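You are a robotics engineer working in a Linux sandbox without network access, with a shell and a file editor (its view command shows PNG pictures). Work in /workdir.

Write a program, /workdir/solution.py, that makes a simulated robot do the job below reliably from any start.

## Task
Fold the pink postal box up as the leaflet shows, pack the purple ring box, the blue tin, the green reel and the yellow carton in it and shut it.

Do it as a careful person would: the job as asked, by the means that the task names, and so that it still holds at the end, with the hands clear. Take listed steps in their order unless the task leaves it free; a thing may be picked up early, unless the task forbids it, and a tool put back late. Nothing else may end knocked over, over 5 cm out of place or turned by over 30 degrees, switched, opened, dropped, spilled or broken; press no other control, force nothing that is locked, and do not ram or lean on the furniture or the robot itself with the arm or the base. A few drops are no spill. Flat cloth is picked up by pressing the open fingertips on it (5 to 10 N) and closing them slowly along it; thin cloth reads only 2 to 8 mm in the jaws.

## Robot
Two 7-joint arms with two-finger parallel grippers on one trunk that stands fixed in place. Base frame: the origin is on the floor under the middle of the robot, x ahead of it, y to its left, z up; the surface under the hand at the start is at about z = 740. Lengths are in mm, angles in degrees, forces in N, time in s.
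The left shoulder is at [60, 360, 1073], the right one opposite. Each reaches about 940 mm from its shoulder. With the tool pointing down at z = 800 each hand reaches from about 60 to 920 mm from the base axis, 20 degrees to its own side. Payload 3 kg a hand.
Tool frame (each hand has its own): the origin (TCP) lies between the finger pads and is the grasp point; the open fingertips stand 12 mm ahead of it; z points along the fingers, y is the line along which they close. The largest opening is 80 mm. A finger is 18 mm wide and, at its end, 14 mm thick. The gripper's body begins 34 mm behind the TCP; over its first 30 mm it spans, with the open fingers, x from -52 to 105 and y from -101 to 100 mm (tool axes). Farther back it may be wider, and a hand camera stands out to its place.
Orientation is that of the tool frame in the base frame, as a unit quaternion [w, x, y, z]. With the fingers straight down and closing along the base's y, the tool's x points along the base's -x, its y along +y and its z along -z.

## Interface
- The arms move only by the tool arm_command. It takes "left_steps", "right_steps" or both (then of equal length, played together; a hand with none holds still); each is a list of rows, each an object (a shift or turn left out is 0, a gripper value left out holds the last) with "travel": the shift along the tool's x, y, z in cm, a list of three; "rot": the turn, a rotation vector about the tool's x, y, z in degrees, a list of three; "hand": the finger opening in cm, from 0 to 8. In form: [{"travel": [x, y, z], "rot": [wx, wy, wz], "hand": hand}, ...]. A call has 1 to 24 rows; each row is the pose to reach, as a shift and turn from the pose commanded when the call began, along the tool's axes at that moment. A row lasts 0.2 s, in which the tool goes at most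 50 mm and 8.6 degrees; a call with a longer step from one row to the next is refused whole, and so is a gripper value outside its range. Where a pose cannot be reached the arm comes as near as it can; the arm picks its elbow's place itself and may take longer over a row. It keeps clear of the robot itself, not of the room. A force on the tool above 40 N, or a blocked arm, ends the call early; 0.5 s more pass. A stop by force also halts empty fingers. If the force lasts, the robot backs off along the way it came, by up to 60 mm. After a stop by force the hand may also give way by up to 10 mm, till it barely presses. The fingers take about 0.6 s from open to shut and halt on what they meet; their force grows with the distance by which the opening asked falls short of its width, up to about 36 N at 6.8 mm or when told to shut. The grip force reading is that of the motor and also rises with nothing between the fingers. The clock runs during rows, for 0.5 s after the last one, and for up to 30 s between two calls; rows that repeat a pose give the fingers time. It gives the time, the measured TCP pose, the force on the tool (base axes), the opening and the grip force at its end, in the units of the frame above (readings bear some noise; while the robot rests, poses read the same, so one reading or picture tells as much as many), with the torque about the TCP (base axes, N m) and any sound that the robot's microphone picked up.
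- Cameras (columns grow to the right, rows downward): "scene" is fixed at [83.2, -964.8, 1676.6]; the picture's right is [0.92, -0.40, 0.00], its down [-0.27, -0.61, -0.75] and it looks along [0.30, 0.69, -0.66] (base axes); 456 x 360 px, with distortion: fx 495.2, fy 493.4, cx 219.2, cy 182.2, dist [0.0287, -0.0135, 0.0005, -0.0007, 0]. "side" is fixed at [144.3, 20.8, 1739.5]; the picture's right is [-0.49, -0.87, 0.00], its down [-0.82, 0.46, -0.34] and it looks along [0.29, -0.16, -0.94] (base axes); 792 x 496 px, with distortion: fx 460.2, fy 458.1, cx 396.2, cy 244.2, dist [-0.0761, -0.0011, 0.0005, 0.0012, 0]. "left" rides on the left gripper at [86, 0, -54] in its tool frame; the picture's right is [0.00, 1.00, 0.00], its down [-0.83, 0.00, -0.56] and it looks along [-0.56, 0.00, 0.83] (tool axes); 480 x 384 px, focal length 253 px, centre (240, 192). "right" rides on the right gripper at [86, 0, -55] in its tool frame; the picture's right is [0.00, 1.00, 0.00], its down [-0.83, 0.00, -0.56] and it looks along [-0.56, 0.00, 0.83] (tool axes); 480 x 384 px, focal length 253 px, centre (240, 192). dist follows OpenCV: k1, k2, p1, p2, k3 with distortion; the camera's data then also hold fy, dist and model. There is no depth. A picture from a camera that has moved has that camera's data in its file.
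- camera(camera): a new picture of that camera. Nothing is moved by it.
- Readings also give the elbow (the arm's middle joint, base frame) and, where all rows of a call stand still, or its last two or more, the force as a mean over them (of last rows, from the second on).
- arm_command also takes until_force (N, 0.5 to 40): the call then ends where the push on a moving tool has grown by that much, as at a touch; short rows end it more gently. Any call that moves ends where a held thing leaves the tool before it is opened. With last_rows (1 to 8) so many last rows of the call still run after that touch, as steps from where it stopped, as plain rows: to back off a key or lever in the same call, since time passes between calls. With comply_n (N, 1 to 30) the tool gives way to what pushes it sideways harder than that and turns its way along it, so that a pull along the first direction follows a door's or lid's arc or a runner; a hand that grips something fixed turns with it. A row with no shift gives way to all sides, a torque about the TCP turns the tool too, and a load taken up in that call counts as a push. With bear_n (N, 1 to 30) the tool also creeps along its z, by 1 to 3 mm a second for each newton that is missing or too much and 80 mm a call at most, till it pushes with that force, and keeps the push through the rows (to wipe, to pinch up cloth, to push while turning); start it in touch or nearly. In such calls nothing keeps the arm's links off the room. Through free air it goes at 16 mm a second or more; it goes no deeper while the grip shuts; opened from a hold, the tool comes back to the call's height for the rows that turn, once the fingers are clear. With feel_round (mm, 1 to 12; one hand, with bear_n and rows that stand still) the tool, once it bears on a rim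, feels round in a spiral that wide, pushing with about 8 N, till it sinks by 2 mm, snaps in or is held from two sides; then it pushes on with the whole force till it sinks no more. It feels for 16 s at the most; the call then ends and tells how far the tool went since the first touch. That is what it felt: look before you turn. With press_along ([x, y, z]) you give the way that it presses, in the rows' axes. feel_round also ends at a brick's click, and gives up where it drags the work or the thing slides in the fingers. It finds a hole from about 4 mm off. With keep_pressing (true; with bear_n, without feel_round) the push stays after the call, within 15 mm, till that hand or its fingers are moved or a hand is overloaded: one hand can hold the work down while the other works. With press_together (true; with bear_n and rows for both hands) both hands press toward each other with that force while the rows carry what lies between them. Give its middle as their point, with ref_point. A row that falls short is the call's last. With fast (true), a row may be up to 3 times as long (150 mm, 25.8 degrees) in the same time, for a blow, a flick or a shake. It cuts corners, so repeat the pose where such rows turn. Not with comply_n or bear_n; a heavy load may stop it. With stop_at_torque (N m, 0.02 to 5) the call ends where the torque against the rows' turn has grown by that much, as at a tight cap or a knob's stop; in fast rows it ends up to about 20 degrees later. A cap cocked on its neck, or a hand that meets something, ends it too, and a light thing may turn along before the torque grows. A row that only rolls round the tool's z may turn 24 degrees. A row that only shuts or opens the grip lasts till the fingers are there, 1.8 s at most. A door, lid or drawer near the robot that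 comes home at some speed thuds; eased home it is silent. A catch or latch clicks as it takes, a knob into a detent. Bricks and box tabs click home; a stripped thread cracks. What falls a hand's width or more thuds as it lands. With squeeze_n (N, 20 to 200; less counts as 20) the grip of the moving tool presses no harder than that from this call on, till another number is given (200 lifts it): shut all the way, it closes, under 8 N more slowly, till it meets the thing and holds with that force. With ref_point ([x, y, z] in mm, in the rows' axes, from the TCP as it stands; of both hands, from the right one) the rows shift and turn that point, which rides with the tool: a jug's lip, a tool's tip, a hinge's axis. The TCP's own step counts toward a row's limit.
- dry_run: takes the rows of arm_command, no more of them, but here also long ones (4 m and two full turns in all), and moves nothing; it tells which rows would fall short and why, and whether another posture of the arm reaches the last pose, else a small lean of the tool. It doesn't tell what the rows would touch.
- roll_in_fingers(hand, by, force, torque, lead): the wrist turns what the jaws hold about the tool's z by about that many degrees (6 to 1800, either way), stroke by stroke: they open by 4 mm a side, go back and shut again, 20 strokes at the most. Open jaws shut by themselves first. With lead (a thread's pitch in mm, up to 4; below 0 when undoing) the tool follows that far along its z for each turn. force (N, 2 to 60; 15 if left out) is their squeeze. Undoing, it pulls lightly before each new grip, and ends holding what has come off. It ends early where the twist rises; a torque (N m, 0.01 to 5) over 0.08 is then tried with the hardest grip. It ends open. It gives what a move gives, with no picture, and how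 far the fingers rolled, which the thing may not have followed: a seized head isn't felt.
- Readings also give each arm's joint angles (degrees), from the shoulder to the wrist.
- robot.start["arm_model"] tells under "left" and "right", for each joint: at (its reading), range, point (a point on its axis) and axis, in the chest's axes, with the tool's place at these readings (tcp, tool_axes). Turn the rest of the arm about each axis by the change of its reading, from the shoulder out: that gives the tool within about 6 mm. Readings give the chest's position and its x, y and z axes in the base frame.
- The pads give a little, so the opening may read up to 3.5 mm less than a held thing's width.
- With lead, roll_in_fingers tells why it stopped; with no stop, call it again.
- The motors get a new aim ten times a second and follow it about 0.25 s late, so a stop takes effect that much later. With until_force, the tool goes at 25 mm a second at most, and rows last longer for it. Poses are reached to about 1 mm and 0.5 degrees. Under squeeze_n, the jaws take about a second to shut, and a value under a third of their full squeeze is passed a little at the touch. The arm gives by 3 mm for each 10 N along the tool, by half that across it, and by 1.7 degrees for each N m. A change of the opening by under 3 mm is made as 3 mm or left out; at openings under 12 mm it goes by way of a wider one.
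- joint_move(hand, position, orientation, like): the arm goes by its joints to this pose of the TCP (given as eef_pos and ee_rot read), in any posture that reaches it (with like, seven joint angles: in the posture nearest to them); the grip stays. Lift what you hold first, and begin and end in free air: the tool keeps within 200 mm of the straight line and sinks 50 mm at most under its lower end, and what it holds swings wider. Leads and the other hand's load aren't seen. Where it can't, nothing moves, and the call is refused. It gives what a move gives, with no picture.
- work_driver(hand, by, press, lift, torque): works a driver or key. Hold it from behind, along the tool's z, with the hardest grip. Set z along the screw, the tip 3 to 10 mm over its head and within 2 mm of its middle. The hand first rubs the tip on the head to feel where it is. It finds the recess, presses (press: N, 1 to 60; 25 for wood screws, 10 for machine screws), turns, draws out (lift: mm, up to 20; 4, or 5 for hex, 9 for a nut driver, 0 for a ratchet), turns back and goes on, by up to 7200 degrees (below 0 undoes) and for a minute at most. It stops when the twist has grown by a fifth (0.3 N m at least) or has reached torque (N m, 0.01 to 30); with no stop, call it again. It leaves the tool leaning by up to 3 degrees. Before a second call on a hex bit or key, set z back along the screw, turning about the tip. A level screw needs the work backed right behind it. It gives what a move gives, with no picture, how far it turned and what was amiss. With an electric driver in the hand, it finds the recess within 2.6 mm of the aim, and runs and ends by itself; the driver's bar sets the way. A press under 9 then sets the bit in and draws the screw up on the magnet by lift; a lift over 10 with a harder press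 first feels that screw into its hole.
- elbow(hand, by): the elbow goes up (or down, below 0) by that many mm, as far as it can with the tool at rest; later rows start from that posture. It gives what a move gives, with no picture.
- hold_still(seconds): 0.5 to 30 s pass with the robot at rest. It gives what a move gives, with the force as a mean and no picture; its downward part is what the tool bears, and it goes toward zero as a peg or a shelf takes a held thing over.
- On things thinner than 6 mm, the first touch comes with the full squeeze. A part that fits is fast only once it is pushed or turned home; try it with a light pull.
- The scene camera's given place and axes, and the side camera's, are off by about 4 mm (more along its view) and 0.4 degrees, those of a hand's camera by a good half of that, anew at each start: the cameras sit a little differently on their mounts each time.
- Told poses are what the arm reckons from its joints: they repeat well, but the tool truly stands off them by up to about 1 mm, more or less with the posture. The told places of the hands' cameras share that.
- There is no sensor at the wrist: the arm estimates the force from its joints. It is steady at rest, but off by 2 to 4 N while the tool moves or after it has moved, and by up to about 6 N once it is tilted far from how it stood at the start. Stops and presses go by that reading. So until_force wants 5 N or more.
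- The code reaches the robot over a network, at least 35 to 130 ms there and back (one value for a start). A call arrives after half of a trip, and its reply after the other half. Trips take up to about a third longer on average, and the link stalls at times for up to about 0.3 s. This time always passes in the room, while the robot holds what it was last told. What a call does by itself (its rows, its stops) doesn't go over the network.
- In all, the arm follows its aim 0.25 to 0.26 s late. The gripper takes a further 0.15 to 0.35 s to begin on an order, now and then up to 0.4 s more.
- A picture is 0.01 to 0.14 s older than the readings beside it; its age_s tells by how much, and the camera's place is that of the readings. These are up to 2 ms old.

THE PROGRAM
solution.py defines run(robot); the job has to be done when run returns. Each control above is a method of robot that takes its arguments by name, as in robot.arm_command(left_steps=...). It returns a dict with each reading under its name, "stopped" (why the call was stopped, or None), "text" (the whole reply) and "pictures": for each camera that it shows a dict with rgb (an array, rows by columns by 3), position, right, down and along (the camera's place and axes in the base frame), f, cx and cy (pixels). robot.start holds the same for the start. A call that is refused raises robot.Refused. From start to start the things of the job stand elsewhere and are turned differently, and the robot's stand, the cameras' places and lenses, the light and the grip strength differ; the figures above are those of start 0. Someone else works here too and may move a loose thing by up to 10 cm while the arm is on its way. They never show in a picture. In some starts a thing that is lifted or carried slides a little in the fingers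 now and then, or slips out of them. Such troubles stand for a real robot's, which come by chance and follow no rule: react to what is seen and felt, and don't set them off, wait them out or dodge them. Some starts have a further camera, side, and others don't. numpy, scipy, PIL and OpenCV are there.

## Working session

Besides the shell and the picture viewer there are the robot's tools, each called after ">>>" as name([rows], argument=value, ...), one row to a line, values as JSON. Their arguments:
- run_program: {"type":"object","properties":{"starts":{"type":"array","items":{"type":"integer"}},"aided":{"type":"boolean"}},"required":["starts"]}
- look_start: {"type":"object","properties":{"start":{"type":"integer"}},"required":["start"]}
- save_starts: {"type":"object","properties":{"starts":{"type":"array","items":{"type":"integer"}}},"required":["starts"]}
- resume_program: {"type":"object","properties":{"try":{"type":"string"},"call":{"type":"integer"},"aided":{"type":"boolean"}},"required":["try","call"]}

Start 0 reads:
time: 0.0
left_eef_pos: [617.6, 183.1, 974.0]
left_ee_rot: [0.0, 0.0, 1.0, 0.0]
left_force: [0.0, 0.0, 0.0]
left_wrist_torque: [0.0, 0.0, 0.0]
left_opening: 80.0
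left_gripper_force: 0.0
left_joint angles: [13.3, 12.6, 4.4, 117.3, -1.3, 50.2, 18.4]
left_elbow: [204.0, 318.8, 1363.0]
right_eef_pos: [489.3, -232.1, 1052.7]
right_ee_rot: [-0.001, 0.001, 1.0, 0.0]
right_force: [0.0, 0.0, 0.0]
right_wrist_torque: [0.0, 0.0, 0.0]
right_opening: 80.0
right_gripper_force: 0.1
right_joint angles: [7.2, -16.0, 9.0, 138.7, 3.0, 57.2, 14.4]
right_elbow: [50.0, -348.0, 1398.9]
chest position: [0.1, 0.1, 1073.1]
chest axes: [[1.0, -0.0002, 0.0], [0.0002, 1.0, 0.0], [0.0, 0.0, 1.0]]
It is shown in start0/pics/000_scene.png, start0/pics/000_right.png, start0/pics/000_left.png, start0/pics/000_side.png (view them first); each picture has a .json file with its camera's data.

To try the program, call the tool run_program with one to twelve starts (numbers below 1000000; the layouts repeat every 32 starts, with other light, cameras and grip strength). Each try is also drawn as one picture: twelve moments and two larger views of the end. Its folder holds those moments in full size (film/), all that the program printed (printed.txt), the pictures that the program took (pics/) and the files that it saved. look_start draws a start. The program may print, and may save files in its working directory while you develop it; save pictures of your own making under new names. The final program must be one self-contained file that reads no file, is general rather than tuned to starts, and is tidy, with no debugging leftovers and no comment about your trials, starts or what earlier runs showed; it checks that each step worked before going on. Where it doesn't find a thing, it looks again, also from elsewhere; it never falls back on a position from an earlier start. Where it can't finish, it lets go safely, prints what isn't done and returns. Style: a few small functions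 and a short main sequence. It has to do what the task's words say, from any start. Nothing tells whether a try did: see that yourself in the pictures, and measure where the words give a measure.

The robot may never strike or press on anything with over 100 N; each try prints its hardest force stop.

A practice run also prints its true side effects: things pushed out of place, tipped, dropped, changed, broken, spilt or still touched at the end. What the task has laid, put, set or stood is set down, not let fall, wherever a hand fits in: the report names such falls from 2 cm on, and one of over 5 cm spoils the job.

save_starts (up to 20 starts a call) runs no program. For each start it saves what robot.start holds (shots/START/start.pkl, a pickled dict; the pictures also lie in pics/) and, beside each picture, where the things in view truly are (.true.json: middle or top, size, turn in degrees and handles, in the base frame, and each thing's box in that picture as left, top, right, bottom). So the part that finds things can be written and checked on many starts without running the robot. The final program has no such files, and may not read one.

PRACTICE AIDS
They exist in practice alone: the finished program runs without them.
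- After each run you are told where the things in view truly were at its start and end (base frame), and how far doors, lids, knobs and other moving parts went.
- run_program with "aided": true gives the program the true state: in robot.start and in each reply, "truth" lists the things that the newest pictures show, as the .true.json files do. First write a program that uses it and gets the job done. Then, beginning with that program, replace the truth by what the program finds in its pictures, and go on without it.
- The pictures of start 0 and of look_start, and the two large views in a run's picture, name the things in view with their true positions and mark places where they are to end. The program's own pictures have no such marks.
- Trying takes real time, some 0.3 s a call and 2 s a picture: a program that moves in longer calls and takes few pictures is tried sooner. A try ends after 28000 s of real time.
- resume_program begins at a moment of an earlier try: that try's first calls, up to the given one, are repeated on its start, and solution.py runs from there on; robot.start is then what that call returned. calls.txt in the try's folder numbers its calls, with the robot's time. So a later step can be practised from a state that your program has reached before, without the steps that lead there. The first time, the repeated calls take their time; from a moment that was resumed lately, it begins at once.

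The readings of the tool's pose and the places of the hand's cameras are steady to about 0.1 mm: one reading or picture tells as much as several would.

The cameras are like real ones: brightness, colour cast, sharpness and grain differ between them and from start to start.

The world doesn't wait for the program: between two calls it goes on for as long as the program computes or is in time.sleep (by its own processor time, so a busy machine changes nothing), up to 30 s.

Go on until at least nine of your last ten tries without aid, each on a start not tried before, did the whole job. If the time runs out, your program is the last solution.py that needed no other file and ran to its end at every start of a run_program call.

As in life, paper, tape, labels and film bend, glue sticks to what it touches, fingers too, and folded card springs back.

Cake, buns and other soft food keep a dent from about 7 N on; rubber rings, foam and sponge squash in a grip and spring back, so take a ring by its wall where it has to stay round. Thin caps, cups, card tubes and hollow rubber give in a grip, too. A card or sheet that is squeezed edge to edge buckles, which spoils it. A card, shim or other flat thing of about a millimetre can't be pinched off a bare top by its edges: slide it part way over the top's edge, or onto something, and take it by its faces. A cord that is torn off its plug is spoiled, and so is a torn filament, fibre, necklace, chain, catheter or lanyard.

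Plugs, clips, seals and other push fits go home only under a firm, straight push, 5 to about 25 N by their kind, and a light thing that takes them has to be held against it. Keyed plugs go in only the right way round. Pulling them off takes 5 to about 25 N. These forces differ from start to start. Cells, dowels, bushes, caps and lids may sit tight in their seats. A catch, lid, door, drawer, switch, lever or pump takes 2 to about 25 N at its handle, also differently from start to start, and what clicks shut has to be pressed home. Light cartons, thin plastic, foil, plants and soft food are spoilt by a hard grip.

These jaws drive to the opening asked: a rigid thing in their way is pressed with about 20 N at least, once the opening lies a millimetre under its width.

```bash
cd /workdir && ls -laR . | head -50 && cat start0/pics/*.json && nproc && free -g && python3 -c "import cv2, scipy, numpy; print(cv2.__version__, scipy.__version__, numpy.__version__)"
```

```text
.:
total 16
drwxr-xr-x  4 agent agent 4096 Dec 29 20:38 .
drwxr-xr-x 22 root  root  4096 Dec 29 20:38 ..
drwxr-xr-x  2 agent agent 4096 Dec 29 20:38 pics
drwxr-xr-x  3 agent agent 4096 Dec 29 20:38 start0

./pics:
total 8
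drwxr-xr-x 2 agent agent 4096 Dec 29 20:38 .
drwxr-xr-x 4 agent agent 4096 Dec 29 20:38 ..

./start0:
total 12
drwxr-xr-x 3 agent agent 4096 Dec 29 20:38 .
drwxr-xr-x 4 agent agent 4096 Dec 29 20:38 ..
drwxr-xr-x 2 agent agent 4096 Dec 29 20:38 pics

./start0/pics:
total 1268
drwxr-xr-x 2 agent agent   4096 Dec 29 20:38 .
drwxr-xr-x 3 agent agent   4096 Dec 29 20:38 ..
-rw-r--r-- 1 agent agent    191 Jan  1  1970 000_left.json
-rw-r--r-- 1 agent agent 229788 Jan  1  1970 000_left.png
-rw-r--r-- 1 agent agent    195 Jan  1  1970 000_right.json
-rw-r--r-- 1 agent agent 224324 Jan  1  1970 000_right.png
-rw-r--r-- 1 agent agent    275 Jan  1  1970 000_scene.json
-rw-r--r-- 1 agent agent 259973 Jan  1  1970 000_scene.png
-rw-r--r-- 1 agent agent    272 Jan  1  1970 000_side.json
-rw-r--r-- 1 agent agent 552338 Jan  1  1970 000_side.png
{"position": [531.9, 183.0, 1028.4], "right": [0.0002, 1.0, 0.0002], "down": [0.828, -0.0002, 0.5608], "along": [0.5608, 0.0001, -0.828], "f": 252.8, "cx": 240.0, "cy": 192.0, "age_s": 0.028}{"position": [404.2, -231.4, 1107.7], "right": [0.0019, 1.0, 0.0005], "down": [0.8292, -0.0018, 0.5589], "along": [0.5589, -0.0006, -0.8292], "f": 252.8, "cx": 240.0, "cy": 192.0, "age_s": 0.026}{"position": [83.2, -964.8, 1676.6], "right": [0.9163, -0.4005, 0.0], "down": [-0.2652, -0.6068, -0.7493], "along": [0.3001, 0.6866, -0.6622], "f": 495.2, "cx": 219.2, "cy": 182.2, "fy": 493.4, "dist": [0.0287, -0.0135, 0.0005, -0.0007, 0], "model": "radial", "age_s": 0.032}{"position": [144.3, 20.8, 1739.5], "right": [-0.4884, -0.8726, 0.0], "down": [-0.8219, 0.46, -0.3359], "along": [0.2931, -0.164, -0.9419], "f": 460.2, "cx": 396.2, "cy": 244.2, "fy": 458.1, "dist": [-0.0761, -0.0011, 0.0005, 0.0012, 0], "model": "radial", "age_s": 0.029}2
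               total        used        free      shared  buff/cache   available
Mem:               3           0           3           0           0           3
Swap:              0           0           0
4.12.0 1.16.1 2.3.5
```

View /workdir/start0/pics/000_scene.png

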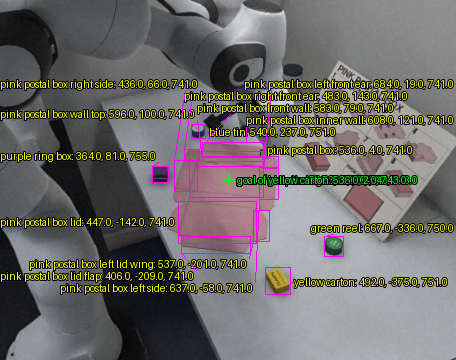

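View /workdir/start0/pics/000_side.png

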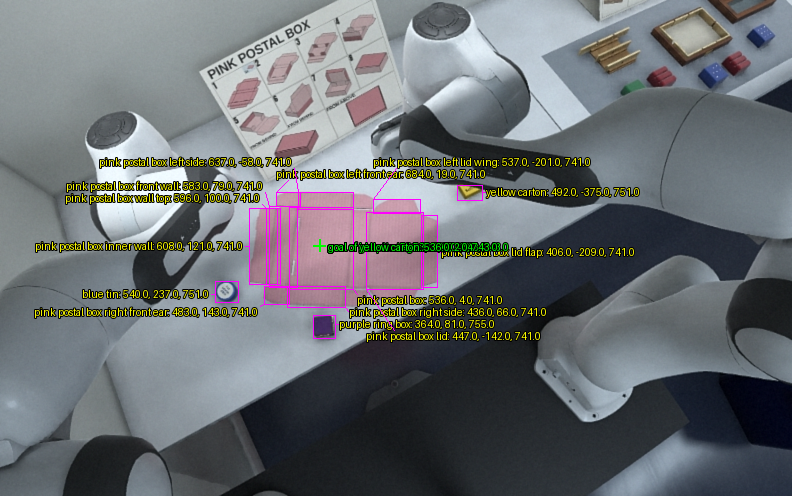

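View /workdir/start0/pics/000_left.png

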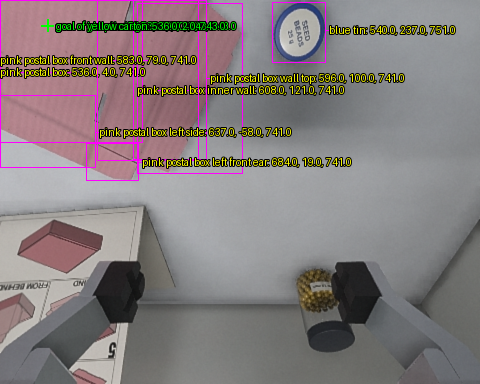

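View /workdir/start0/pics/000_right.png

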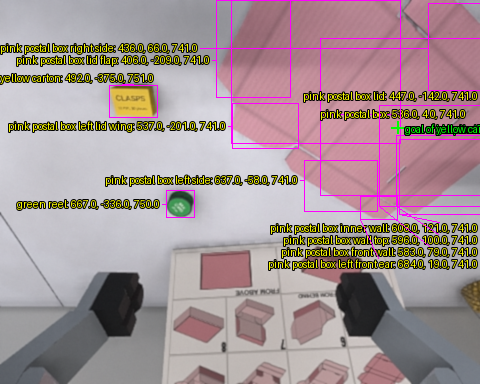

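>>> save_starts(starts=[0,1,2,3,4,5,6,7,8,9,10,11,12,13,14,15])

```text
shots/0: start.pkl, pics/000_scene.true.json, pics/000_right.true.json, pics/000_left.true.json, pics/000_side.true.json
shots/1: start.pkl, pics/000_scene.true.json, pics/000_right.true.json, pics/000_left.true.json, pics/000_side.true.json
shots/2: start.pkl, pics/000_scene.true.json, pics/000_right.true.json, pics/000_left.true.json, pics/000_side.true.json
shots/3: start.pkl, pics/000_scene.true.json, pics/000_right.true.json, pics/000_left.true.json, pics/000_side.true.json
shots/4: start.pkl, pics/000_scene.true.json, pics/000_right.true.json, pics/000_left.true.json, pics/000_side.true.json
shots/5: start.pkl, pics/000_scene.true.json, pics/000_right.true.json, pics/000_left.true.json, pics/000_side.true.json
shots/6: start.pkl, pics/000_scene.true.json, pics/000_right.true.json, pics/000_left.true.json, pics/000_side.true.json
shots/7: start.pkl, pics/000_scene.true.json, pics/000_right.true.json, pics/000_left.true.json, pics/000_side.true.json
shots/8: start.pkl, pics/000_scene.true.json, pics/000_right.true.json, pics/000_left.true.json, pics/000_side.true.json
shots/9: start.pkl, pics/000_scene.true.json, pics/000_right.true.json, pics/000_left.true.json, pics/000_side.true.json
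shots/10: start.pkl, pics/000_scene.true.json, pics/000_right.true.json, pics/000_left.true.json, pics/000_side.true.json
shots/11: start.pkl, pics/000_scene.true.json, pics/000_right.true.json, pics/000_left.true.json, pics/000_side.true.json
shots/12: start.pkl, pics/000_scene.true.json, pics/000_right.true.json, pics/000_left.true.json, pics/000_side.true.json
shots/13: start.pkl, pics/000_scene.true.json, pics/000_right.true.json, pics/000_left.true.json, pics/000_side.true.json
shots/14: start.pkl, pics/000_scene.true.json, pics/000_right.true.json, pics/000_left.true.json, pics/000_side.true.json
shots/15: start.pkl, pics/000_scene.true.json, pics/000_right.true.json, pics/000_left.true.json, pics/000_side.true.json
```

```bash
cd /workdir && ls -R shots/0 shots/1; cat shots/0/pics/000_scene.true.json; echo; cat shots/0/pics/000_side.true.json; python3 -c "
import pickle
s=pickle.load(open('shots/0/start.pkl','rb'))
for k,v in s.items():
    if k=='pictures':
        for c,p in v.items(): print(c,{a:(b if a!='rgb' else b.shape) for a,b in p.items()})
    else: print(k,v)
"
```

```text
shots/0:
pics
start.pkl

shots/0/pics:
000_left.json
000_left.png
000_left.true.json
000_right.json
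000_right.png
000_right.true.json
000_scene.json
000_scene.png
000_scene.true.json
000_side.json
000_side.png
000_side.true.json

shots/1:
pics
start.pkl

shots/1/pics:
000_left.json
000_left.png
000_left.true.json
000_right.json
000_right.png
000_right.true.json
000_scene.json
000_scene.png
000_scene.true.json
000_side.json
000_side.png
000_side.true.json
{"time_s": 0.0, "things": [{"name": "pink postal box", "centre": [536.0, 4.0, 741.0], "size": [193.0, 133.0, 3.0], "yaw": 148.0, "tilt": 0, "foot_top_z": [740.0, 743.0], "box": [189, 161, 263, 197]}, {"name": "purple ring box", "centre": [364.0, 81.0, 755.0], "size": [42.0, 42.0, 30.0], "yaw": -113.0, "tilt": 0, "foot_top_z": [740.0, 770.0], "box": [152, 166, 168, 182]}, {"name": "pink postal box inside", "top": [536.0, 2.0, 743.0], "size": [166.0, 96.0], "yaw": 148.0}, {"name": "blue tin", "centre": [540.0, 237.0, 751.0], "size": [45.0, 45.0, 23.0], "yaw": 20.0, "tilt": 0, "foot_top_z": [740.0, 763.0], "box": [191, 124, 205, 138]}, {"name": "green reel", "centre": [667.0, -336.0, 750.0], "size": [44.0, 44.0, 20.0], "yaw": 29.0, "tilt": 0, "foot_top_z": [740.0, 760.0], "box": [324, 236, 343, 256]}, {"name": "yellow carton", "centre": [492.0, -375.0, 751.0], "size": [50.0, 36.0, 22.0], "yaw": 89.0, "tilt": 0, "foot_top_z": [740.0, 762.0], "box": [265, 267, 290, 294]}, {"name": "pink postal box inner wall", "centre": [608.0, 121.0, 741.0], "handles": [[615.0, 132.0, 741.0]], "moves": "turns", "axis": [0.85, -0.52, 0.0], "pivot": [597.0, 103.0, 741.0], "now": 0.0, "shut_open": [90.0, 0.0], "box": [202, 142, 264, 156]}, {"name": "pink postal box wall top", "centre": [596.0, 100.0, 741.0], "moves": "turns", "axis": [0.85, -0.52, 0.0], "pivot": [594.0, 97.0, 741.0], "now": -0.0, "shut_open": [90.0, 0.0], "box": [201, 151, 261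, 157]}, {"name": "pink postal box front wall", "centre": [583.0, 79.0, 741.0], "moves": "turns", "axis": [0.85, -0.52, 0.0], "pivot": [571.0, 61.0, 741.0], "now": -0.0, "shut_open": [90.0, 0.0], "box": [197, 151, 264, 166]}, {"name": "pink postal box right front ear", "centre": [483.0, 143.0, 741.0], "handles": [[498.0, 158.0, 741.0]], "moves": "turns", "axis": [0.85, -0.52, 0.0], "pivot": [468.0, 120.0, 741.0], "now": -0.0, "shut_open": [90.0, 0.0], "box": [184, 149, 199, 161]}, {"name": "pink postal box left front ear", "centre": [684.0, 19.0, 741.0], "handles": [[688.0, 42.0, 741.0]], "moves": "turns", "axis": [0.85, -0.52, 0.0], "pivot": [671.0, -4.0, 741.0], "now": -0.0, "shut_open": [90.0, 0.0], "box": [264, 156, 278, 168]}, {"name": "pink postal box left lid wing", "centre": [537.0, -201.0, 741.0], "handles": [[542.0, -215.0, 741.0]], "moves": "turns", "axis": [-0.52, -0.85, 0.0], "pivot": [525.0, -190.0, 741.0], "now": 0.0, "shut_open": [90.0, 0.0], "box": [253, 210, 269, 241]}, {"name": "pink postal box right side", "centre": [436.0, 66.0, 741.0], "moves": "turns", "axis": [0.52, 0.85, 0.0], "pivot": [454.0, 54.0, 741.0], "now": 0.0, "shut_open": [90.0, 0.0], "box": [174, 160, 197, 191]}, {"name": "pink postal box lid flap", "centre": [406.0, -209.0, 741.0], "handles": [[401.0, -217.0, 741.0]], "moves": "turns", "axis": [-0.85, 0.52, 0.0], "pivot": [415.0, -194.0, 741.0], "now": 0.0, "shut_open": [90.0, 0.0], "box": [181, 236, 250, 253]}, {"name": "pink postal box lid", "centre": [447.0, -142.0, 741.0], "moves": "turns", "axis": [-0.85, 0.52, 0.0], "pivot": [479.0, -90.0, 741.0], "now": -0.0, "shut_open": [90.0, 0.0], "box": [178, 201, 256, 243]}, {"name": "pink postal box left side", "centre": [637.0, -58.0, 741.0], "moves": "turns", "axis": [-0.52, -0.85, 0.0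], "pivot": [619.0, -47.0, 741.0], "now": 0.0, "shut_open": [90.0, 0.0], "box": [259, 167, 278, 199]}]}
{"time_s": 0.0, "things": [{"name": "pink postal box", "centre": [536.0, 4.0, 741.0], "size": [193.0, 133.0, 3.0], "yaw": 148.0, "tilt": 0, "foot_top_z": [740.0, 743.0], "box": [289, 207, 353, 289]}, {"name": "purple ring box", "centre": [364.0, 81.0, 755.0], "size": [42.0, 42.0, 30.0], "yaw": -113.0, "tilt": 0, "foot_top_z": [740.0, 770.0], "box": [313, 315, 335, 338]}, {"name": "pink postal box inside", "top": [536.0, 2.0, 743.0], "size": [166.0, 96.0], "yaw": 148.0}, {"name": "blue tin", "centre": [540.0, 237.0, 751.0], "size": [45.0, 45.0, 23.0], "yaw": 20.0, "tilt": 0, "foot_top_z": [740.0, 763.0], "box": [215, 281, 238, 302]}, {"name": "green reel", "centre": [667.0, -336.0, 750.0], "size": [44.0, 44.0, 20.0], "yaw": 29.0, "tilt": 0, "foot_top_z": [740.0, 760.0]}, {"name": "yellow carton", "centre": [492.0, -375.0, 751.0], "size": [50.0, 36.0, 22.0], "yaw": 89.0, "tilt": 0, "foot_top_z": [740.0, 762.0], "box": [457, 185, 482, 200]}, {"name": "pink postal box inner wall", "centre": [608.0, 121.0, 741.0], "handles": [[615.0, 132.0, 741.0]], "moves": "turns", "axis": [0.85, -0.52, 0.0], "pivot": [597.0, 103.0, 741.0], "now": 0.0, "shut_open": [90.0, 0.0], "box": [249, 208, 277, 284]}, {"name": "pink postal box wall top", "centre": [596.0, 100.0, 741.0], "moves": "turns", "axis": [0.85, -0.52, 0.0], "pivot": [594.0, 97.0, 741.0], "now": -0.0, "shut_open": [90.0, 0.0], "box": [266, 208, 280, 284]}, {"name": "pink postal box front wall", "centre": [583.0, 79.0, 741.0], "moves": "turns", "axis": [0.85, -0.52, 0.0], "pivot": [571.0, 61.0, 741.0], "now": -0.0, "shut_open": [90.0, 0.0], "box": [269, 206, 297, 287]}, {"name": "pink postal box right front ear", "centre": [483.0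, 143.0, 741.0], "handles": [[498.0, 158.0, 741.0]], "moves": "turns", "axis": [0.85, -0.52, 0.0], "pivot": [468.0, 120.0, 741.0], "now": -0.0, "shut_open": [90.0, 0.0], "box": [264, 286, 289, 304]}, {"name": "pink postal box left front ear", "centre": [684.0, 19.0, 741.0], "handles": [[688.0, 42.0, 741.0]], "moves": "turns", "axis": [0.85, -0.52, 0.0], "pivot": [671.0, -4.0, 741.0], "now": -0.0, "shut_open": [90.0, 0.0], "box": [276, 192, 300, 206]}, {"name": "pink postal box left lid wing", "centre": [537.0, -201.0, 741.0], "handles": [[542.0, -215.0, 741.0]], "moves": "turns", "axis": [-0.52, -0.85, 0.0], "pivot": [525.0, -190.0, 741.0], "now": 0.0, "shut_open": [90.0, 0.0], "box": [373, 199, 420, 213]}, {"name": "pink postal box right side", "centre": [436.0, 66.0, 741.0], "moves": "turns", "axis": [0.52, 0.85, 0.0], "pivot": [454.0, 54.0, 741.0], "now": 0.0, "shut_open": [90.0, 0.0], "box": [287, 286, 345, 307]}, {"name": "pink postal box lid flap", "centre": [406.0, -209.0, 741.0], "handles": [[401.0, -217.0, 741.0]], "moves": "turns", "axis": [-0.85, 0.52, 0.0], "pivot": [415.0, -194.0, 741.0], "now": 0.0, "shut_open": [90.0, 0.0], "box": [421, 215, 437, 287]}, {"name": "pink postal box lid", "centre": [447.0, -142.0, 741.0], "moves": "turns", "axis": [-0.85, 0.52, 0.0], "pivot": [479.0, -90.0, 741.0], "now": -0.0, "shut_open": [90.0, 0.0], "box": [366, 212, 423, 289]}, {"name": "pink postal box left side", "centre": [637.0, -58.0, 741.0], "moves": "turns", "axis": [-0.52, -0.85, 0.0], "pivot": [619.0, -47.0, 741.0], "now": 0.0, "shut_open": [90.0, 0.0], "box": [298, 192, 353, 209]}]}stopped None
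text time: 0.0
left_eef_pos: [617.6, 183.1, 974.0]
left_ee_rot: [0.0, 0.0, 1.0, 0.0]
left_force: [0.0, 0.0, 0.0]
left_wrist_torque: [0.0, 0.0, 0.0]
left_opening: 80.0
left_gripper_force: 0.0
left_joint angles: [13.3, 12.6, 4.4, 117.3, -1.3, 50.2, 18.4]
left_elbow: [204.0, 318.8, 1363.0]
right_eef_pos: [489.3, -232.1, 1052.7]
right_ee_rot: [-0.001, 0.001, 1.0, 0.0]
right_force: [0.0, 0.0, 0.0]
right_wrist_torque: [0.0, 0.0, 0.0]
right_opening: 80.0
right_gripper_force: 0.1
right_joint angles: [7.2, -16.0, 9.0, 138.7, 3.0, 57.2, 14.4]
right_elbow: [50.0, -348.0, 1398.9]
chest position: [0.1, 0.1, 1073.1]
chest axes: [[1.0, -0.0002, 0.0], [0.0002, 1.0, 0.0], [0.0, 0.0, 1.0]]
time 0.0
left_eef_pos [617.6, 183.1, 974.0]
left_ee_rot [0.0, 0.0, 1.0, 0.0]
left_force [0.0, 0.0, 0.0]
left_wrist_torque [0.0, 0.0, 0.0]
left_opening 80.0
left_gripper_force 0.0
left_joint angles [13.3, 12.6, 4.4, 117.3, -1.3, 50.2, 18.4]
left_elbow [204.0, 318.8, 1363.0]
right_eef_pos [489.3, -232.1, 1052.7]
right_ee_rot [-0.001, 0.001, 1.0, 0.0]
right_force [0.0, 0.0, 0.0]
right_wrist_torque [0.0, 0.0, 0.0]
right_opening 80.0
right_gripper_force 0.1
right_joint angles [7.2, -16.0, 9.0, 138.7, 3.0, 57.2, 14.4]
right_elbow [50.0, -348.0, 1398.9]
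chest position [0.1, 0.1, 1073.1]
chest axes [[1.0, -0.0002, 0.0], [0.0002, 1.0, 0.0], [0.0, 0.0, 1.0]]
scene {'position': array([  83.2, -964.8, 1676.6]), 'right': array([ 0.9163, -0.4005,  0.    ]), 'down': array([-0.2652, -0.6068, -0.7493]), 'along': array([ 0.3001,  0.6866, -0.6622]), 'f': 495.2, 'cx': 219.2, 'cy': 182.2, 'fy': 493.4, 'dist': array([ 0.0287, -0.0135,  0.0005, -0.0007,  0.    ]), 'model': 'radial', 'age_s': 0.032, 'rgb': (360, 456, 3)}
right {'position': array([ 404.2, -231.4, 1107.7]), 'right': array([1.9e-03, 1.0e+00, 5.0e-04]), 'down': array([ 0.8292, -0.0018,  0.5589]), 'along': array([ 5.589e-01, -6.000e-04, -8.292e-01]), 'f': 252.8, 'cx': 240.0, 'cy': 192.0, 'age_s': 0.026, 'rgb': (384, 480, 3)}
left {'position': array([ 531.9,  183. , 1028.4]), 'right': array([2.e-04, 1.e+00, 2.e-04]), 'down': array([ 8.280e-01, -2.000e-04,  5.608e-01]), 'along': array([ 5.608e-01,  1.000e-04, -8.280e-01]), 'f': 252.8, 'cx': 240.0, 'cy': 192.0, 'age_s': 0.028, 'rgb': (384, 480, 3)}
side {'position': array([ 144.3,   20.8, 1739.5]), 'right': array([-0.4884, -0.8726,  0.    ]), 'down': array([-0.8219,  0.46  , -0.3359]), 'along': array([ 0.2931, -0.164 , -0.9419]), 'f': 460.2, 'cx': 396.2, 'cy': 244.2, 'fy': 458.1, 'dist': array([-0.0761, -0.0011,  0.0005,  0.0012,  0.    ]), 'model': 'radial', 'age_s': 0.029, 'rgb': (496, 792, 3)}
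arm_model {'left': {'at': [13.32, 12.59, 4.42, 117.26, -1.26, 50.19, 18.44], 'range': [[-164.0, 164.0], [-99.0, 99.0], [-164.0, 164.0], [6.0, 174.0], [-164.0, 164.0], [-33.0, 179.0], [-209.0, 119.0]], 'point': [[60.0, 360.0, 0.0], [60.0, 360.0, 0.0], [127.0, 344.1, 308.4], [203.7, 319.4, 290.5], [534.2, 211.1, 108.1], [534.2, 211.1, 108.1], [617.7, 183.3, 1.1]], 'axis': [[0.0, 0.0, -1.0], [0.2304, 0.9731, 0.0], [-0.212, 0.0502, -0.976], [0.303, 0.9528, -0.0168], [-0.7288, 0.2431, 0.6401], [0.3164, 0.9486, 0.0], [-0.0002, 0.0001, 1.0]], 'slides': [False, False, False, False, False, False, False], 'tcp': [617.7, 183.3, -98.9], 'tool_axes': [[-1.0, 0.0001, -0.0002], [0.0001, 1.0, -0.0001], [0.0002, -0.0001, -1.0]]}, 'right': {'at': [7.22, -15.98, 9.0, 138.72, 2.99, 57.22, 14.36], 'range': [[-164.0, 164.0], [-99.0, 99.0], [-164.0, 164.0], [6.0, 174.0], [-164.0, 164.0], [-33.0, 179.0], [-209.0, 119.0]], 'point': [[60.0, -360.0, 0.0], [60.0, -360.0, 0.0], [-26.3, -370.9, 303.8], [49.8, -348.3, 326.2], [404.6, -253.6, 186.9], [404.6, -253.6, 186.9], [489.6, -231.9, 79.7]], 'axis': [[0.0, 0.0, 1.0], [-0.1257, 0.9921, 0.0], [-0.2731, -0.0346, 0.9614], [-0.2734, 0.9609, -0.0431], [0.8138, 0.2072, -0.543], [-0.2463, 0.9692, 0.0007], [-0.0021, 0.0002, -1.0]], 'slides': [False, False, False, False, False, False, False], 'tcp': [489.4, -231.9, -20.3], 'tool_axes': [[-1.0, 0.0018, 0.0021], [0.0018, 1.0, 0.0002], [-0.0021, 0.0002, -1.0]]}}
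```

>>> save_starts(starts=[16,17,18,19,20,21,22,23,24,25,26,27,28,29,30,31])

```text
shots/16: start.pkl, pics/000_scene.true.json, pics/000_right.true.json, pics/000_left.true.json, pics/000_side.true.json
shots/17: start.pkl, pics/000_scene.true.json, pics/000_right.true.json, pics/000_left.true.json, pics/000_side.true.json
shots/18: start.pkl, pics/000_scene.true.json, pics/000_right.true.json, pics/000_left.true.json, pics/000_side.true.json
shots/19: start.pkl, pics/000_scene.true.json, pics/000_right.true.json, pics/000_left.true.json, pics/000_side.true.json
shots/20: start.pkl, pics/000_scene.true.json, pics/000_right.true.json, pics/000_left.true.json, pics/000_side.true.json
shots/21: start.pkl, pics/000_scene.true.json, pics/000_right.true.json, pics/000_left.true.json, pics/000_side.true.json
shots/22: start.pkl, pics/000_scene.true.json, pics/000_right.true.json, pics/000_left.true.json, pics/000_side.true.json
shots/23: start.pkl, pics/000_scene.true.json, pics/000_right.true.json, pics/000_left.true.json, pics/000_side.true.json
shots/24: start.pkl, pics/000_scene.true.json, pics/000_right.true.json, pics/000_left.true.json, pics/000_side.true.json
shots/25: start.pkl, pics/000_scene.true.json, pics/000_right.true.json, pics/000_left.true.json, pics/000_side.true.json
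shots/26: start.pkl, pics/000_scene.true.json, pics/000_right.true.json, pics/000_left.true.json, pics/000_side.true.json
shots/27: start.pkl, pics/000_scene.true.json, pics/000_right.true.json, pics/000_left.true.json, pics/000_side.true.json
shots/28: start.pkl, pics/000_scene.true.json, pics/000_right.true.json, pics/000_left.true.json, pics/000_side.true.json
shots/29: start.pkl, pics/000_scene.true.json, pics/000_right.true.json, pics/000_left.true.json, pics/000_side.true.json
shots/30: start.pkl, pics/000_scene.true.json, pics/000_right.true.json, pics/000_left.true.json, pics/000_side.true.json
shots/31: start.pkl, pics/000_scene.true.json, pics/000_right.true.json, pics/000_left.true.json, pics/000_side.true.json
```

```bash
cd /workdir && cat > summ.py <<'E'
import json,glob,pickle
for s in range(32):
    T={}
    for f in glob.glob(f'shots/{s}/pics/*.true.json'):
        for t in json.load(open(f))['things']: T[t['name']]=t
    st=pickle.load(open(f'shots/{s}/start.pkl','rb'))
    b=T.get('pink postal box')
    print(s,list(st['pictures']),'box',b and (b['centre'],b['size'],b['yaw']),'ins',T.get('pink postal box inside',{}).get('size'))
    print('     ',[(n,t['centre'],t['size'],t['yaw']) for n,t in T.items() if 'postal' not in n])
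E
python3 summ.py
python3 - <<'E'
import pickle,cv2,numpy as np
ims=[]
for s in range(16):
    st=pickle.load(open(f'/workdir/shots/{s}/start.pkl','rb'))
    im=st['pictures']['scene']['rgb']
    im=cv2.resize(im,(456,360)); im=np.ascontiguousarray(im[:,:,::-1])
    cv2.putText(im,str(s),(5,20),0,0.7,(0,255,255),2)
    ims.append(im)
cv2.imwrite('/workdir/pics/scenes.png',np.vstack([np.hstack(ims[i*4:i*4+4]) for i in range(4)]))
E
```

```text
0 ['scene', 'right', 'left', 'side'] box ([536.0, 4.0, 741.0], [193.0, 133.0, 3.0], 148.0) ins [166.0, 96.0]
      [('purple ring box', [364.0, 81.0, 755.0], [42.0, 42.0, 30.0], -113.0), ('blue tin', [540.0, 237.0, 751.0], [45.0, 45.0, 23.0], 20.0), ('green reel', [667.0, -336.0, 750.0], [44.0, 44.0, 20.0], 29.0), ('yellow carton', [492.0, -375.0, 751.0], [50.0, 36.0, 22.0], 89.0)]
1 ['scene', 'right', 'left', 'side'] box ([623.0, -41.0, 741.0], [193.0, 133.0, 3.0], 20.0) ins [166.0, 96.0]
      [('purple ring box', [762.0, 187.0, 755.0], [42.0, 42.0, 30.0], 52.0), ('blue tin', [607.0, 340.0, 751.0], [45.0, 45.0, 23.0], 147.0), ('green reel', [792.0, -214.0, 750.0], [44.0, 44.0, 20.0], 28.0), ('yellow carton', [679.0, -282.0, 751.0], [50.0, 36.0, 22.0], -73.0)]
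2 ['scene', 'right', 'left', 'side'] box ([584.0, -102.0, 741.0], [193.0, 133.0, 3.0], -86.0) ins [166.0, 96.0]
      [('purple ring box', [642.0, 178.0, 755.0], [42.0, 42.0, 30.0], -105.0), ('blue tin', [477.0, 88.0, 751.0], [45.0, 45.0, 23.0], -102.0), ('green reel', [698.0, -291.0, 750.0], [44.0, 44.0, 20.0], 3.0), ('yellow carton', [736.0, -432.0, 751.0], [50.0, 36.0, 22.0], 118.0)]
3 ['scene', 'right', 'left', 'side'] box ([600.0, 7.0, 741.0], [193.0, 133.0, 3.0], -142.0) ins [166.0, 96.0]
      [('purple ring box', [592.0, 327.0, 755.0], [42.0, 42.0, 30.0], 3.0), ('blue tin', [767.0, 236.0, 751.0], [45.0, 45.0, 23.0], 112.0), ('green reel', [799.0, -314.0, 750.0], [44.0, 44.0, 20.0], -68.0), ('yellow carton', [453.0, -238.0, 751.0], [50.0, 36.0, 22.0], 45.0)]
4 ['scene', 'right', 'left', 'side'] box ([614.0, 24.0, 741.0], [193.0, 133.0, 3.0], -121.0) ins [166.0, 96.0]
      [('purple ring box', [570.0, 290.0, 755.0], [42.0, 42.0, 30.0], 44.0), ('blue tin', [651.0, 247.0, 751.0], [45.0, 45.0, 23.0], -77.0), ('green reel', [591.0, -263.0, 750.0], [44.0, 44.0, 20.0], -126.0), ('yellow carton', [788.0, -359.0, 751.0], [50.0, 36.0, 22.0], 76.0)]
5 ['scene', 'right', 'left', 'side'] box ([525.0, 31.0, 741.0], [193.0, 133.0, 3.0], -83.0) ins [166.0, 96.0]
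      [('purple ring box', [405.0, 237.0, 755.0], [42.0, 42.0, 30.0], 170.0), ('blue tin', [617.0, 287.0, 751.0], [45.0, 45.0, 23.0], 158.0), ('green reel', [665.0, -171.0, 750.0], [44.0, 44.0, 20.0], -67.0), ('yellow carton', [522.0, -178.0, 751.0], [50.0, 36.0, 22.0], -58.0)]
6 ['scene', 'right', 'left', 'side'] box ([593.0, 82.0, 741.0], [193.0, 133.0, 3.0], -69.0) ins [166.0, 96.0]
      [('purple ring box', [565.0, 356.0, 755.0], [42.0, 42.0, 30.0], 39.0), ('blue tin', [756.0, 346.0, 751.0], [45.0, 45.0, 23.0], 97.0), ('green reel', [676.0, -307.0, 750.0], [44.0, 44.0, 20.0], -8.0), ('yellow carton', [538.0, -225.0, 751.0], [50.0, 36.0, 22.0], 47.0)]
7 ['scene', 'right', 'left', 'side'] box ([527.0, 108.0, 741.0], [193.0, 133.0, 3.0], -91.0) ins [166.0, 96.0]
      [('purple ring box', [491.0, 382.0, 755.0], [42.0, 42.0, 30.0], 176.0), ('blue tin', [610.0, 371.0, 751.0], [45.0, 45.0, 23.0], -17.0), ('green reel', [488.0, -201.0, 750.0], [44.0, 44.0, 20.0], -57.0), ('yellow carton', [714.0, -155.0, 751.0], [50.0, 36.0, 22.0], 128.0)]
8 ['scene', 'right', 'left', 'side'] box ([585.0, -9.0, 741.0], [193.0, 133.0, 3.0], -73.0) ins [166.0, 96.0]
      [('purple ring box', [489.0, 214.0, 755.0], [42.0, 42.0, 30.0], 134.0), ('blue tin', [615.0, 203.0, 751.0], [45.0, 45.0, 23.0], 9.0), ('green reel', [533.0, -275.0, 750.0], [44.0, 44.0, 20.0], -80.0), ('yellow carton', [623.0, -383.0, 751.0], [50.0, 36.0, 22.0], 135.0)]
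9 ['scene', 'right', 'left', 'side'] box ([645.0, -126.0, 741.0], [193.0, 133.0, 3.0], -112.0) ins [166.0, 96.0]
      [('purple ring box', [767.0, 63.0, 755.0], [42.0, 42.0, 30.0], 1.0), ('blue tin', [644.0, 134.0, 751.0], [45.0, 45.0, 23.0], 7.0), ('green reel', [572.0, -339.0, 750.0], [44.0, 44.0, 20.0], -70.0), ('yellow carton', [775.0, -373.0, 751.0], [50.0, 36.0, 22.0], 71.0)]
10 ['scene', 'right', 'left', 'side'] box ([528.0, 72.0, 741.0], [193.0, 133.0, 3.0], -89.0) ins [166.0, 96.0]
      [('purple ring box', [607.0, 267.0, 755.0], [42.0, 42.0, 30.0], 31.0), ('blue tin', [440.0, 408.0, 751.0], [45.0, 45.0, 23.0], 144.0), ('green reel', [603.0, -119.0, 750.0], [44.0, 44.0, 20.0], -63.0), ('yellow carton', [423.0, -202.0, 751.0], [50.0, 36.0, 22.0], 22.0)]
11 ['scene', 'right', 'left', 'side'] box ([491.0, 171.0, 741.0], [193.0, 133.0, 3.0], 90.0) ins [166.0, 96.0]
      [('purple ring box', [351.0, 405.0, 755.0], [42.0, 42.0, 30.0], 161.0), ('blue tin', [525.0, 491.0, 751.0], [45.0, 45.0, 23.0], 15.0), ('green reel', [631.0, -110.0, 750.0], [44.0, 44.0, 20.0], 13.0), ('yellow carton', [722.0, 53.0, 751.0], [50.0, 36.0, 22.0], -151.0)]
12 ['scene', 'right', 'left', 'side'] box ([640.0, -90.0, 741.0], [193.0, 133.0, 3.0], -4.0) ins [166.0, 96.0]
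      [('purple ring box', [478.0, 301.0, 755.0], [42.0, 42.0, 30.0], -153.0), ('blue tin', [693.0, 337.0, 751.0], [45.0, 45.0, 23.0], 70.0), ('green reel', [488.0, -240.0, 750.0], [44.0, 44.0, 20.0], -23.0), ('yellow carton', [630.0, -319.0, 751.0], [50.0, 36.0, 22.0], -155.0)]
13 ['scene', 'right', 'left', 'side'] box ([707.0, -173.0, 741.0], [193.0, 133.0, 3.0], 49.0) ins [166.0, 96.0]
      [('purple ring box', [695.0, 125.0, 755.0], [42.0, 42.0, 30.0], 155.0), ('blue tin', [719.0, 204.0, 751.0], [45.0, 45.0, 23.0], 45.0), ('green reel', [628.0, -411.0, 750.0], [44.0, 44.0, 20.0], 49.0), ('yellow carton', [539.0, -349.0, 751.0], [50.0, 36.0, 22.0], 173.0)]
14 ['scene', 'right', 'left', 'side'] box ([600.0, -32.0, 741.0], [193.0, 133.0, 3.0], -85.0) ins [166.0, 96.0]
      [('purple ring box', [639.0, 250.0, 755.0], [42.0, 42.0, 30.0], -45.0), ('blue tin', [808.0, 219.0, 751.0], [45.0, 45.0, 23.0], 43.0), ('green reel', [537.0, -234.0, 750.0], [44.0, 44.0, 20.0], 54.0), ('yellow carton', [706.0, -256.0, 751.0], [50.0, 36.0, 22.0], 175.0)]
15 ['scene', 'right', 'left', 'side'] box ([538.0, -22.0, 741.0], [193.0, 133.0, 3.0], -64.0) ins [166.0, 96.0]
      [('purple ring box', [507.0, 201.0, 755.0], [42.0, 42.0, 30.0], -56.0), ('blue tin', [623.0, 260.0, 751.0], [45.0, 45.0, 23.0], -65.0), ('green reel', [559.0, -257.0, 750.0], [44.0, 44.0, 20.0], -79.0), ('yellow carton', [488.0, -427.0, 751.0], [50.0, 36.0, 22.0], 118.0)]
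16 ['scene', 'right', 'left', 'side'] box ([537.0, -146.0, 741.0], [193.0, 133.0, 3.0], -94.0) ins [166.0, 96.0]
      [('purple ring box', [636.0, 58.0, 755.0], [42.0, 42.0, 30.0], 116.0), ('blue tin', [612.0, 184.0, 751.0], [45.0, 45.0, 23.0], 28.0), ('green reel', [546.0, -335.0, 750.0], [44.0, 44.0, 20.0], -8.0), ('yellow carton', [645.0, -336.0, 751.0], [50.0, 36.0, 22.0], -37.0)]
17 ['scene', 'right', 'left', 'side'] box ([598.0, 66.0, 741.0], [193.0, 133.0, 3.0], -83.0) ins [166.0, 96.0]
      [('purple ring box', [458.0, 253.0, 755.0], [42.0, 42.0, 30.0], 53.0), ('blue tin', [761.0, 478.0, 751.0], [45.0, 45.0, 23.0], 63.0), ('green reel', [717.0, -141.0, 750.0], [44.0, 44.0, 20.0], -174.0), ('yellow carton', [575.0, -221.0, 751.0], [50.0, 36.0, 22.0], -95.0)]
18 ['scene', 'right', 'left', 'side'] box ([553.0, -151.0, 741.0], [193.0, 133.0, 3.0], -79.0) ins [166.0, 96.0]
      [('purple ring box', [574.0, 59.0, 755.0], [42.0, 42.0, 30.0], 126.0), ('blue tin', [807.0, 254.0, 751.0], [45.0, 45.0, 23.0], 90.0), ('green reel', [513.0, -455.0, 750.0], [44.0, 44.0, 20.0], -8.0), ('yellow carton', [774.0, -406.0, 751.0], [50.0, 36.0, 22.0], -143.0)]
19 ['scene', 'right', 'left', 'side'] box ([670.0, 46.0, 741.0], [193.0, 133.0, 3.0], 76.0) ins [166.0, 96.0]
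      [('purple ring box', [538.0, 281.0, 755.0], [42.0, 42.0, 30.0], -113.0), ('blue tin', [819.0, 208.0, 751.0], [45.0, 45.0, 23.0], -178.0), ('green reel', [588.0, -171.0, 750.0], [44.0, 44.0, 20.0], 64.0), ('yellow carton', [514.0, -269.0, 751.0], [50.0, 36.0, 22.0], -63.0)]
20 ['scene', 'right', 'left', 'side'] box ([607.0, -99.0, 741.0], [193.0, 133.0, 3.0], -95.0) ins [166.0, 96.0]
      [('purple ring box', [691.0, 208.0, 755.0], [42.0, 42.0, 30.0], 66.0), ('blue tin', [736.0, 125.0, 751.0], [45.0, 45.0, 23.0], -72.0), ('green reel', [616.0, -460.0, 750.0], [44.0, 44.0, 20.0], 57.0), ('yellow carton', [706.0, -287.0, 751.0], [50.0, 36.0, 22.0], -171.0)]
21 ['scene', 'right', 'left', 'side'] box ([452.0, -53.0, 741.0], [193.0, 133.0, 3.0], -123.0) ins [166.0, 96.0]
      [('purple ring box', [601.0, 225.0, 755.0], [42.0, 42.0, 30.0], -172.0), ('blue tin', [713.0, 70.0, 751.0], [45.0, 45.0, 23.0], 21.0), ('green reel', [375.0, -304.0, 750.0], [44.0, 44.0, 20.0], 24.0), ('yellow carton', [499.0, -426.0, 751.0], [50.0, 36.0, 22.0], -107.0)]
22 ['scene', 'right', 'left', 'side'] box ([580.0, -26.0, 741.0], [193.0, 133.0, 3.0], -88.0) ins [166.0, 96.0]
      [('purple ring box', [626.0, 265.0, 755.0], [42.0, 42.0, 30.0], -69.0), ('blue tin', [763.0, 136.0, 751.0], [45.0, 45.0, 23.0], -147.0), ('green reel', [684.0, -227.0, 750.0], [44.0, 44.0, 20.0], -128.0), ('yellow carton', [505.0, -239.0, 751.0], [50.0, 36.0, 22.0], 91.0)]
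23 ['scene', 'right', 'left', 'side'] box ([618.0, -105.0, 741.0], [193.0, 133.0, 3.0], -114.0) ins [166.0, 96.0]
      [('purple ring box', [695.0, 182.0, 755.0], [42.0, 42.0, 30.0], -34.0), ('blue tin', [503.0, 89.0, 751.0], [45.0, 45.0, 23.0], -172.0), ('green reel', [768.0, -376.0, 750.0], [44.0, 44.0, 20.0], 98.0), ('yellow carton', [662.0, -354.0, 751.0], [50.0, 36.0, 22.0], -129.0)]
24 ['scene', 'right', 'left', 'side'] box ([526.0, -56.0, 741.0], [193.0, 133.0, 3.0], -91.0) ins [166.0, 96.0]
      [('purple ring box', [663.0, 149.0, 755.0], [42.0, 42.0, 30.0], -1.0), ('blue tin', [442.0, 159.0, 751.0], [45.0, 45.0, 23.0], -95.0), ('green reel', [584.0, -327.0, 750.0], [44.0, 44.0, 20.0], 133.0), ('yellow carton', [425.0, -323.0, 751.0], [50.0, 36.0, 22.0], -119.0)]
25 ['scene', 'right', 'left', 'side'] box ([665.0, 10.0, 741.0], [193.0, 133.0, 3.0], 24.0) ins [166.0, 96.0]
      [('purple ring box', [687.0, 357.0, 755.0], [42.0, 42.0, 30.0], -50.0), ('blue tin', [819.0, 317.0, 751.0], [45.0, 45.0, 23.0], -77.0), ('green reel', [673.0, -314.0, 750.0], [44.0, 44.0, 20.0], 41.0), ('yellow carton', [827.0, -201.0, 751.0], [50.0, 36.0, 22.0], 63.0)]
26 ['scene', 'right', 'left', 'side'] box ([512.0, 18.0, 741.0], [193.0, 133.0, 3.0], -89.0) ins [166.0, 96.0]
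      [('purple ring box', [513.0, 344.0, 755.0], [42.0, 42.0, 30.0], 49.0), ('blue tin', [573.0, 216.0, 751.0], [45.0, 45.0, 23.0], 174.0), ('green reel', [392.0, -168.0, 750.0], [44.0, 44.0, 20.0], -5.0), ('yellow carton', [551.0, -172.0, 751.0], [50.0, 36.0, 22.0], -31.0)]
27 ['scene', 'right', 'left', 'side'] box ([584.0, 134.0, 741.0], [193.0, 133.0, 3.0], -101.0) ins [166.0, 96.0]
      [('purple ring box', [779.0, 333.0, 755.0], [42.0, 42.0, 30.0], -43.0), ('blue tin', [560.0, 361.0, 751.0], [45.0, 45.0, 23.0], 158.0), ('green reel', [574.0, -98.0, 750.0], [44.0, 44.0, 20.0], 113.0), ('yellow carton', [801.0, -105.0, 751.0], [50.0, 36.0, 22.0], 117.0)]
28 ['scene', 'right', 'left', 'side'] box ([513.0, 78.0, 741.0], [193.0, 133.0, 3.0], -89.0) ins [166.0, 96.0]
      [('purple ring box', [757.0, 338.0, 755.0], [42.0, 42.0, 30.0], -99.0), ('blue tin', [436.0, 341.0, 751.0], [45.0, 45.0, 23.0], -50.0), ('green reel', [679.0, -207.0, 750.0], [44.0, 44.0, 20.0], -158.0), ('yellow carton', [491.0, -124.0, 751.0], [50.0, 36.0, 22.0], -118.0)]
29 ['scene', 'right', 'left', 'side'] box ([593.0, -1.0, 741.0], [193.0, 133.0, 3.0], -103.0) ins [166.0, 96.0]
      [('purple ring box', [597.0, 196.0, 755.0], [42.0, 42.0, 30.0], 174.0), ('blue tin', [742.0, 238.0, 751.0], [45.0, 45.0, 23.0], 77.0), ('green reel', [536.0, -200.0, 750.0], [44.0, 44.0, 20.0], 108.0), ('yellow carton', [724.0, -290.0, 751.0], [50.0, 36.0, 22.0], -62.0)]
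30 ['scene', 'right', 'left', 'side'] box ([605.0, 4.0, 741.0], [193.0, 133.0, 3.0], -66.0) ins [166.0, 96.0]
      [('purple ring box', [470.0, 244.0, 755.0], [42.0, 42.0, 30.0], -16.0), ('blue tin', [698.0, 271.0, 751.0], [45.0, 45.0, 23.0], -146.0), ('green reel', [566.0, -213.0, 750.0], [44.0, 44.0, 20.0], 3.0), ('yellow carton', [553.0, -348.0, 751.0], [50.0, 36.0, 22.0], 128.0)]
31 ['scene', 'right', 'left', 'side'] box ([610.0, 4.0, 741.0], [193.0, 133.0, 3.0], -66.0) ins [166.0, 96.0]
      [('purple ring box', [631.0, 290.0, 755.0], [42.0, 42.0, 30.0], -140.0), ('blue tin', [516.0, 243.0, 751.0], [45.0, 45.0, 23.0], 153.0), ('green reel', [659.0, -208.0, 750.0], [44.0, 44.0, 20.0], 102.0), ('yellow carton', [646.0, -296.0, 751.0], [50.0, 36.0, 22.0], -158.0)]
```

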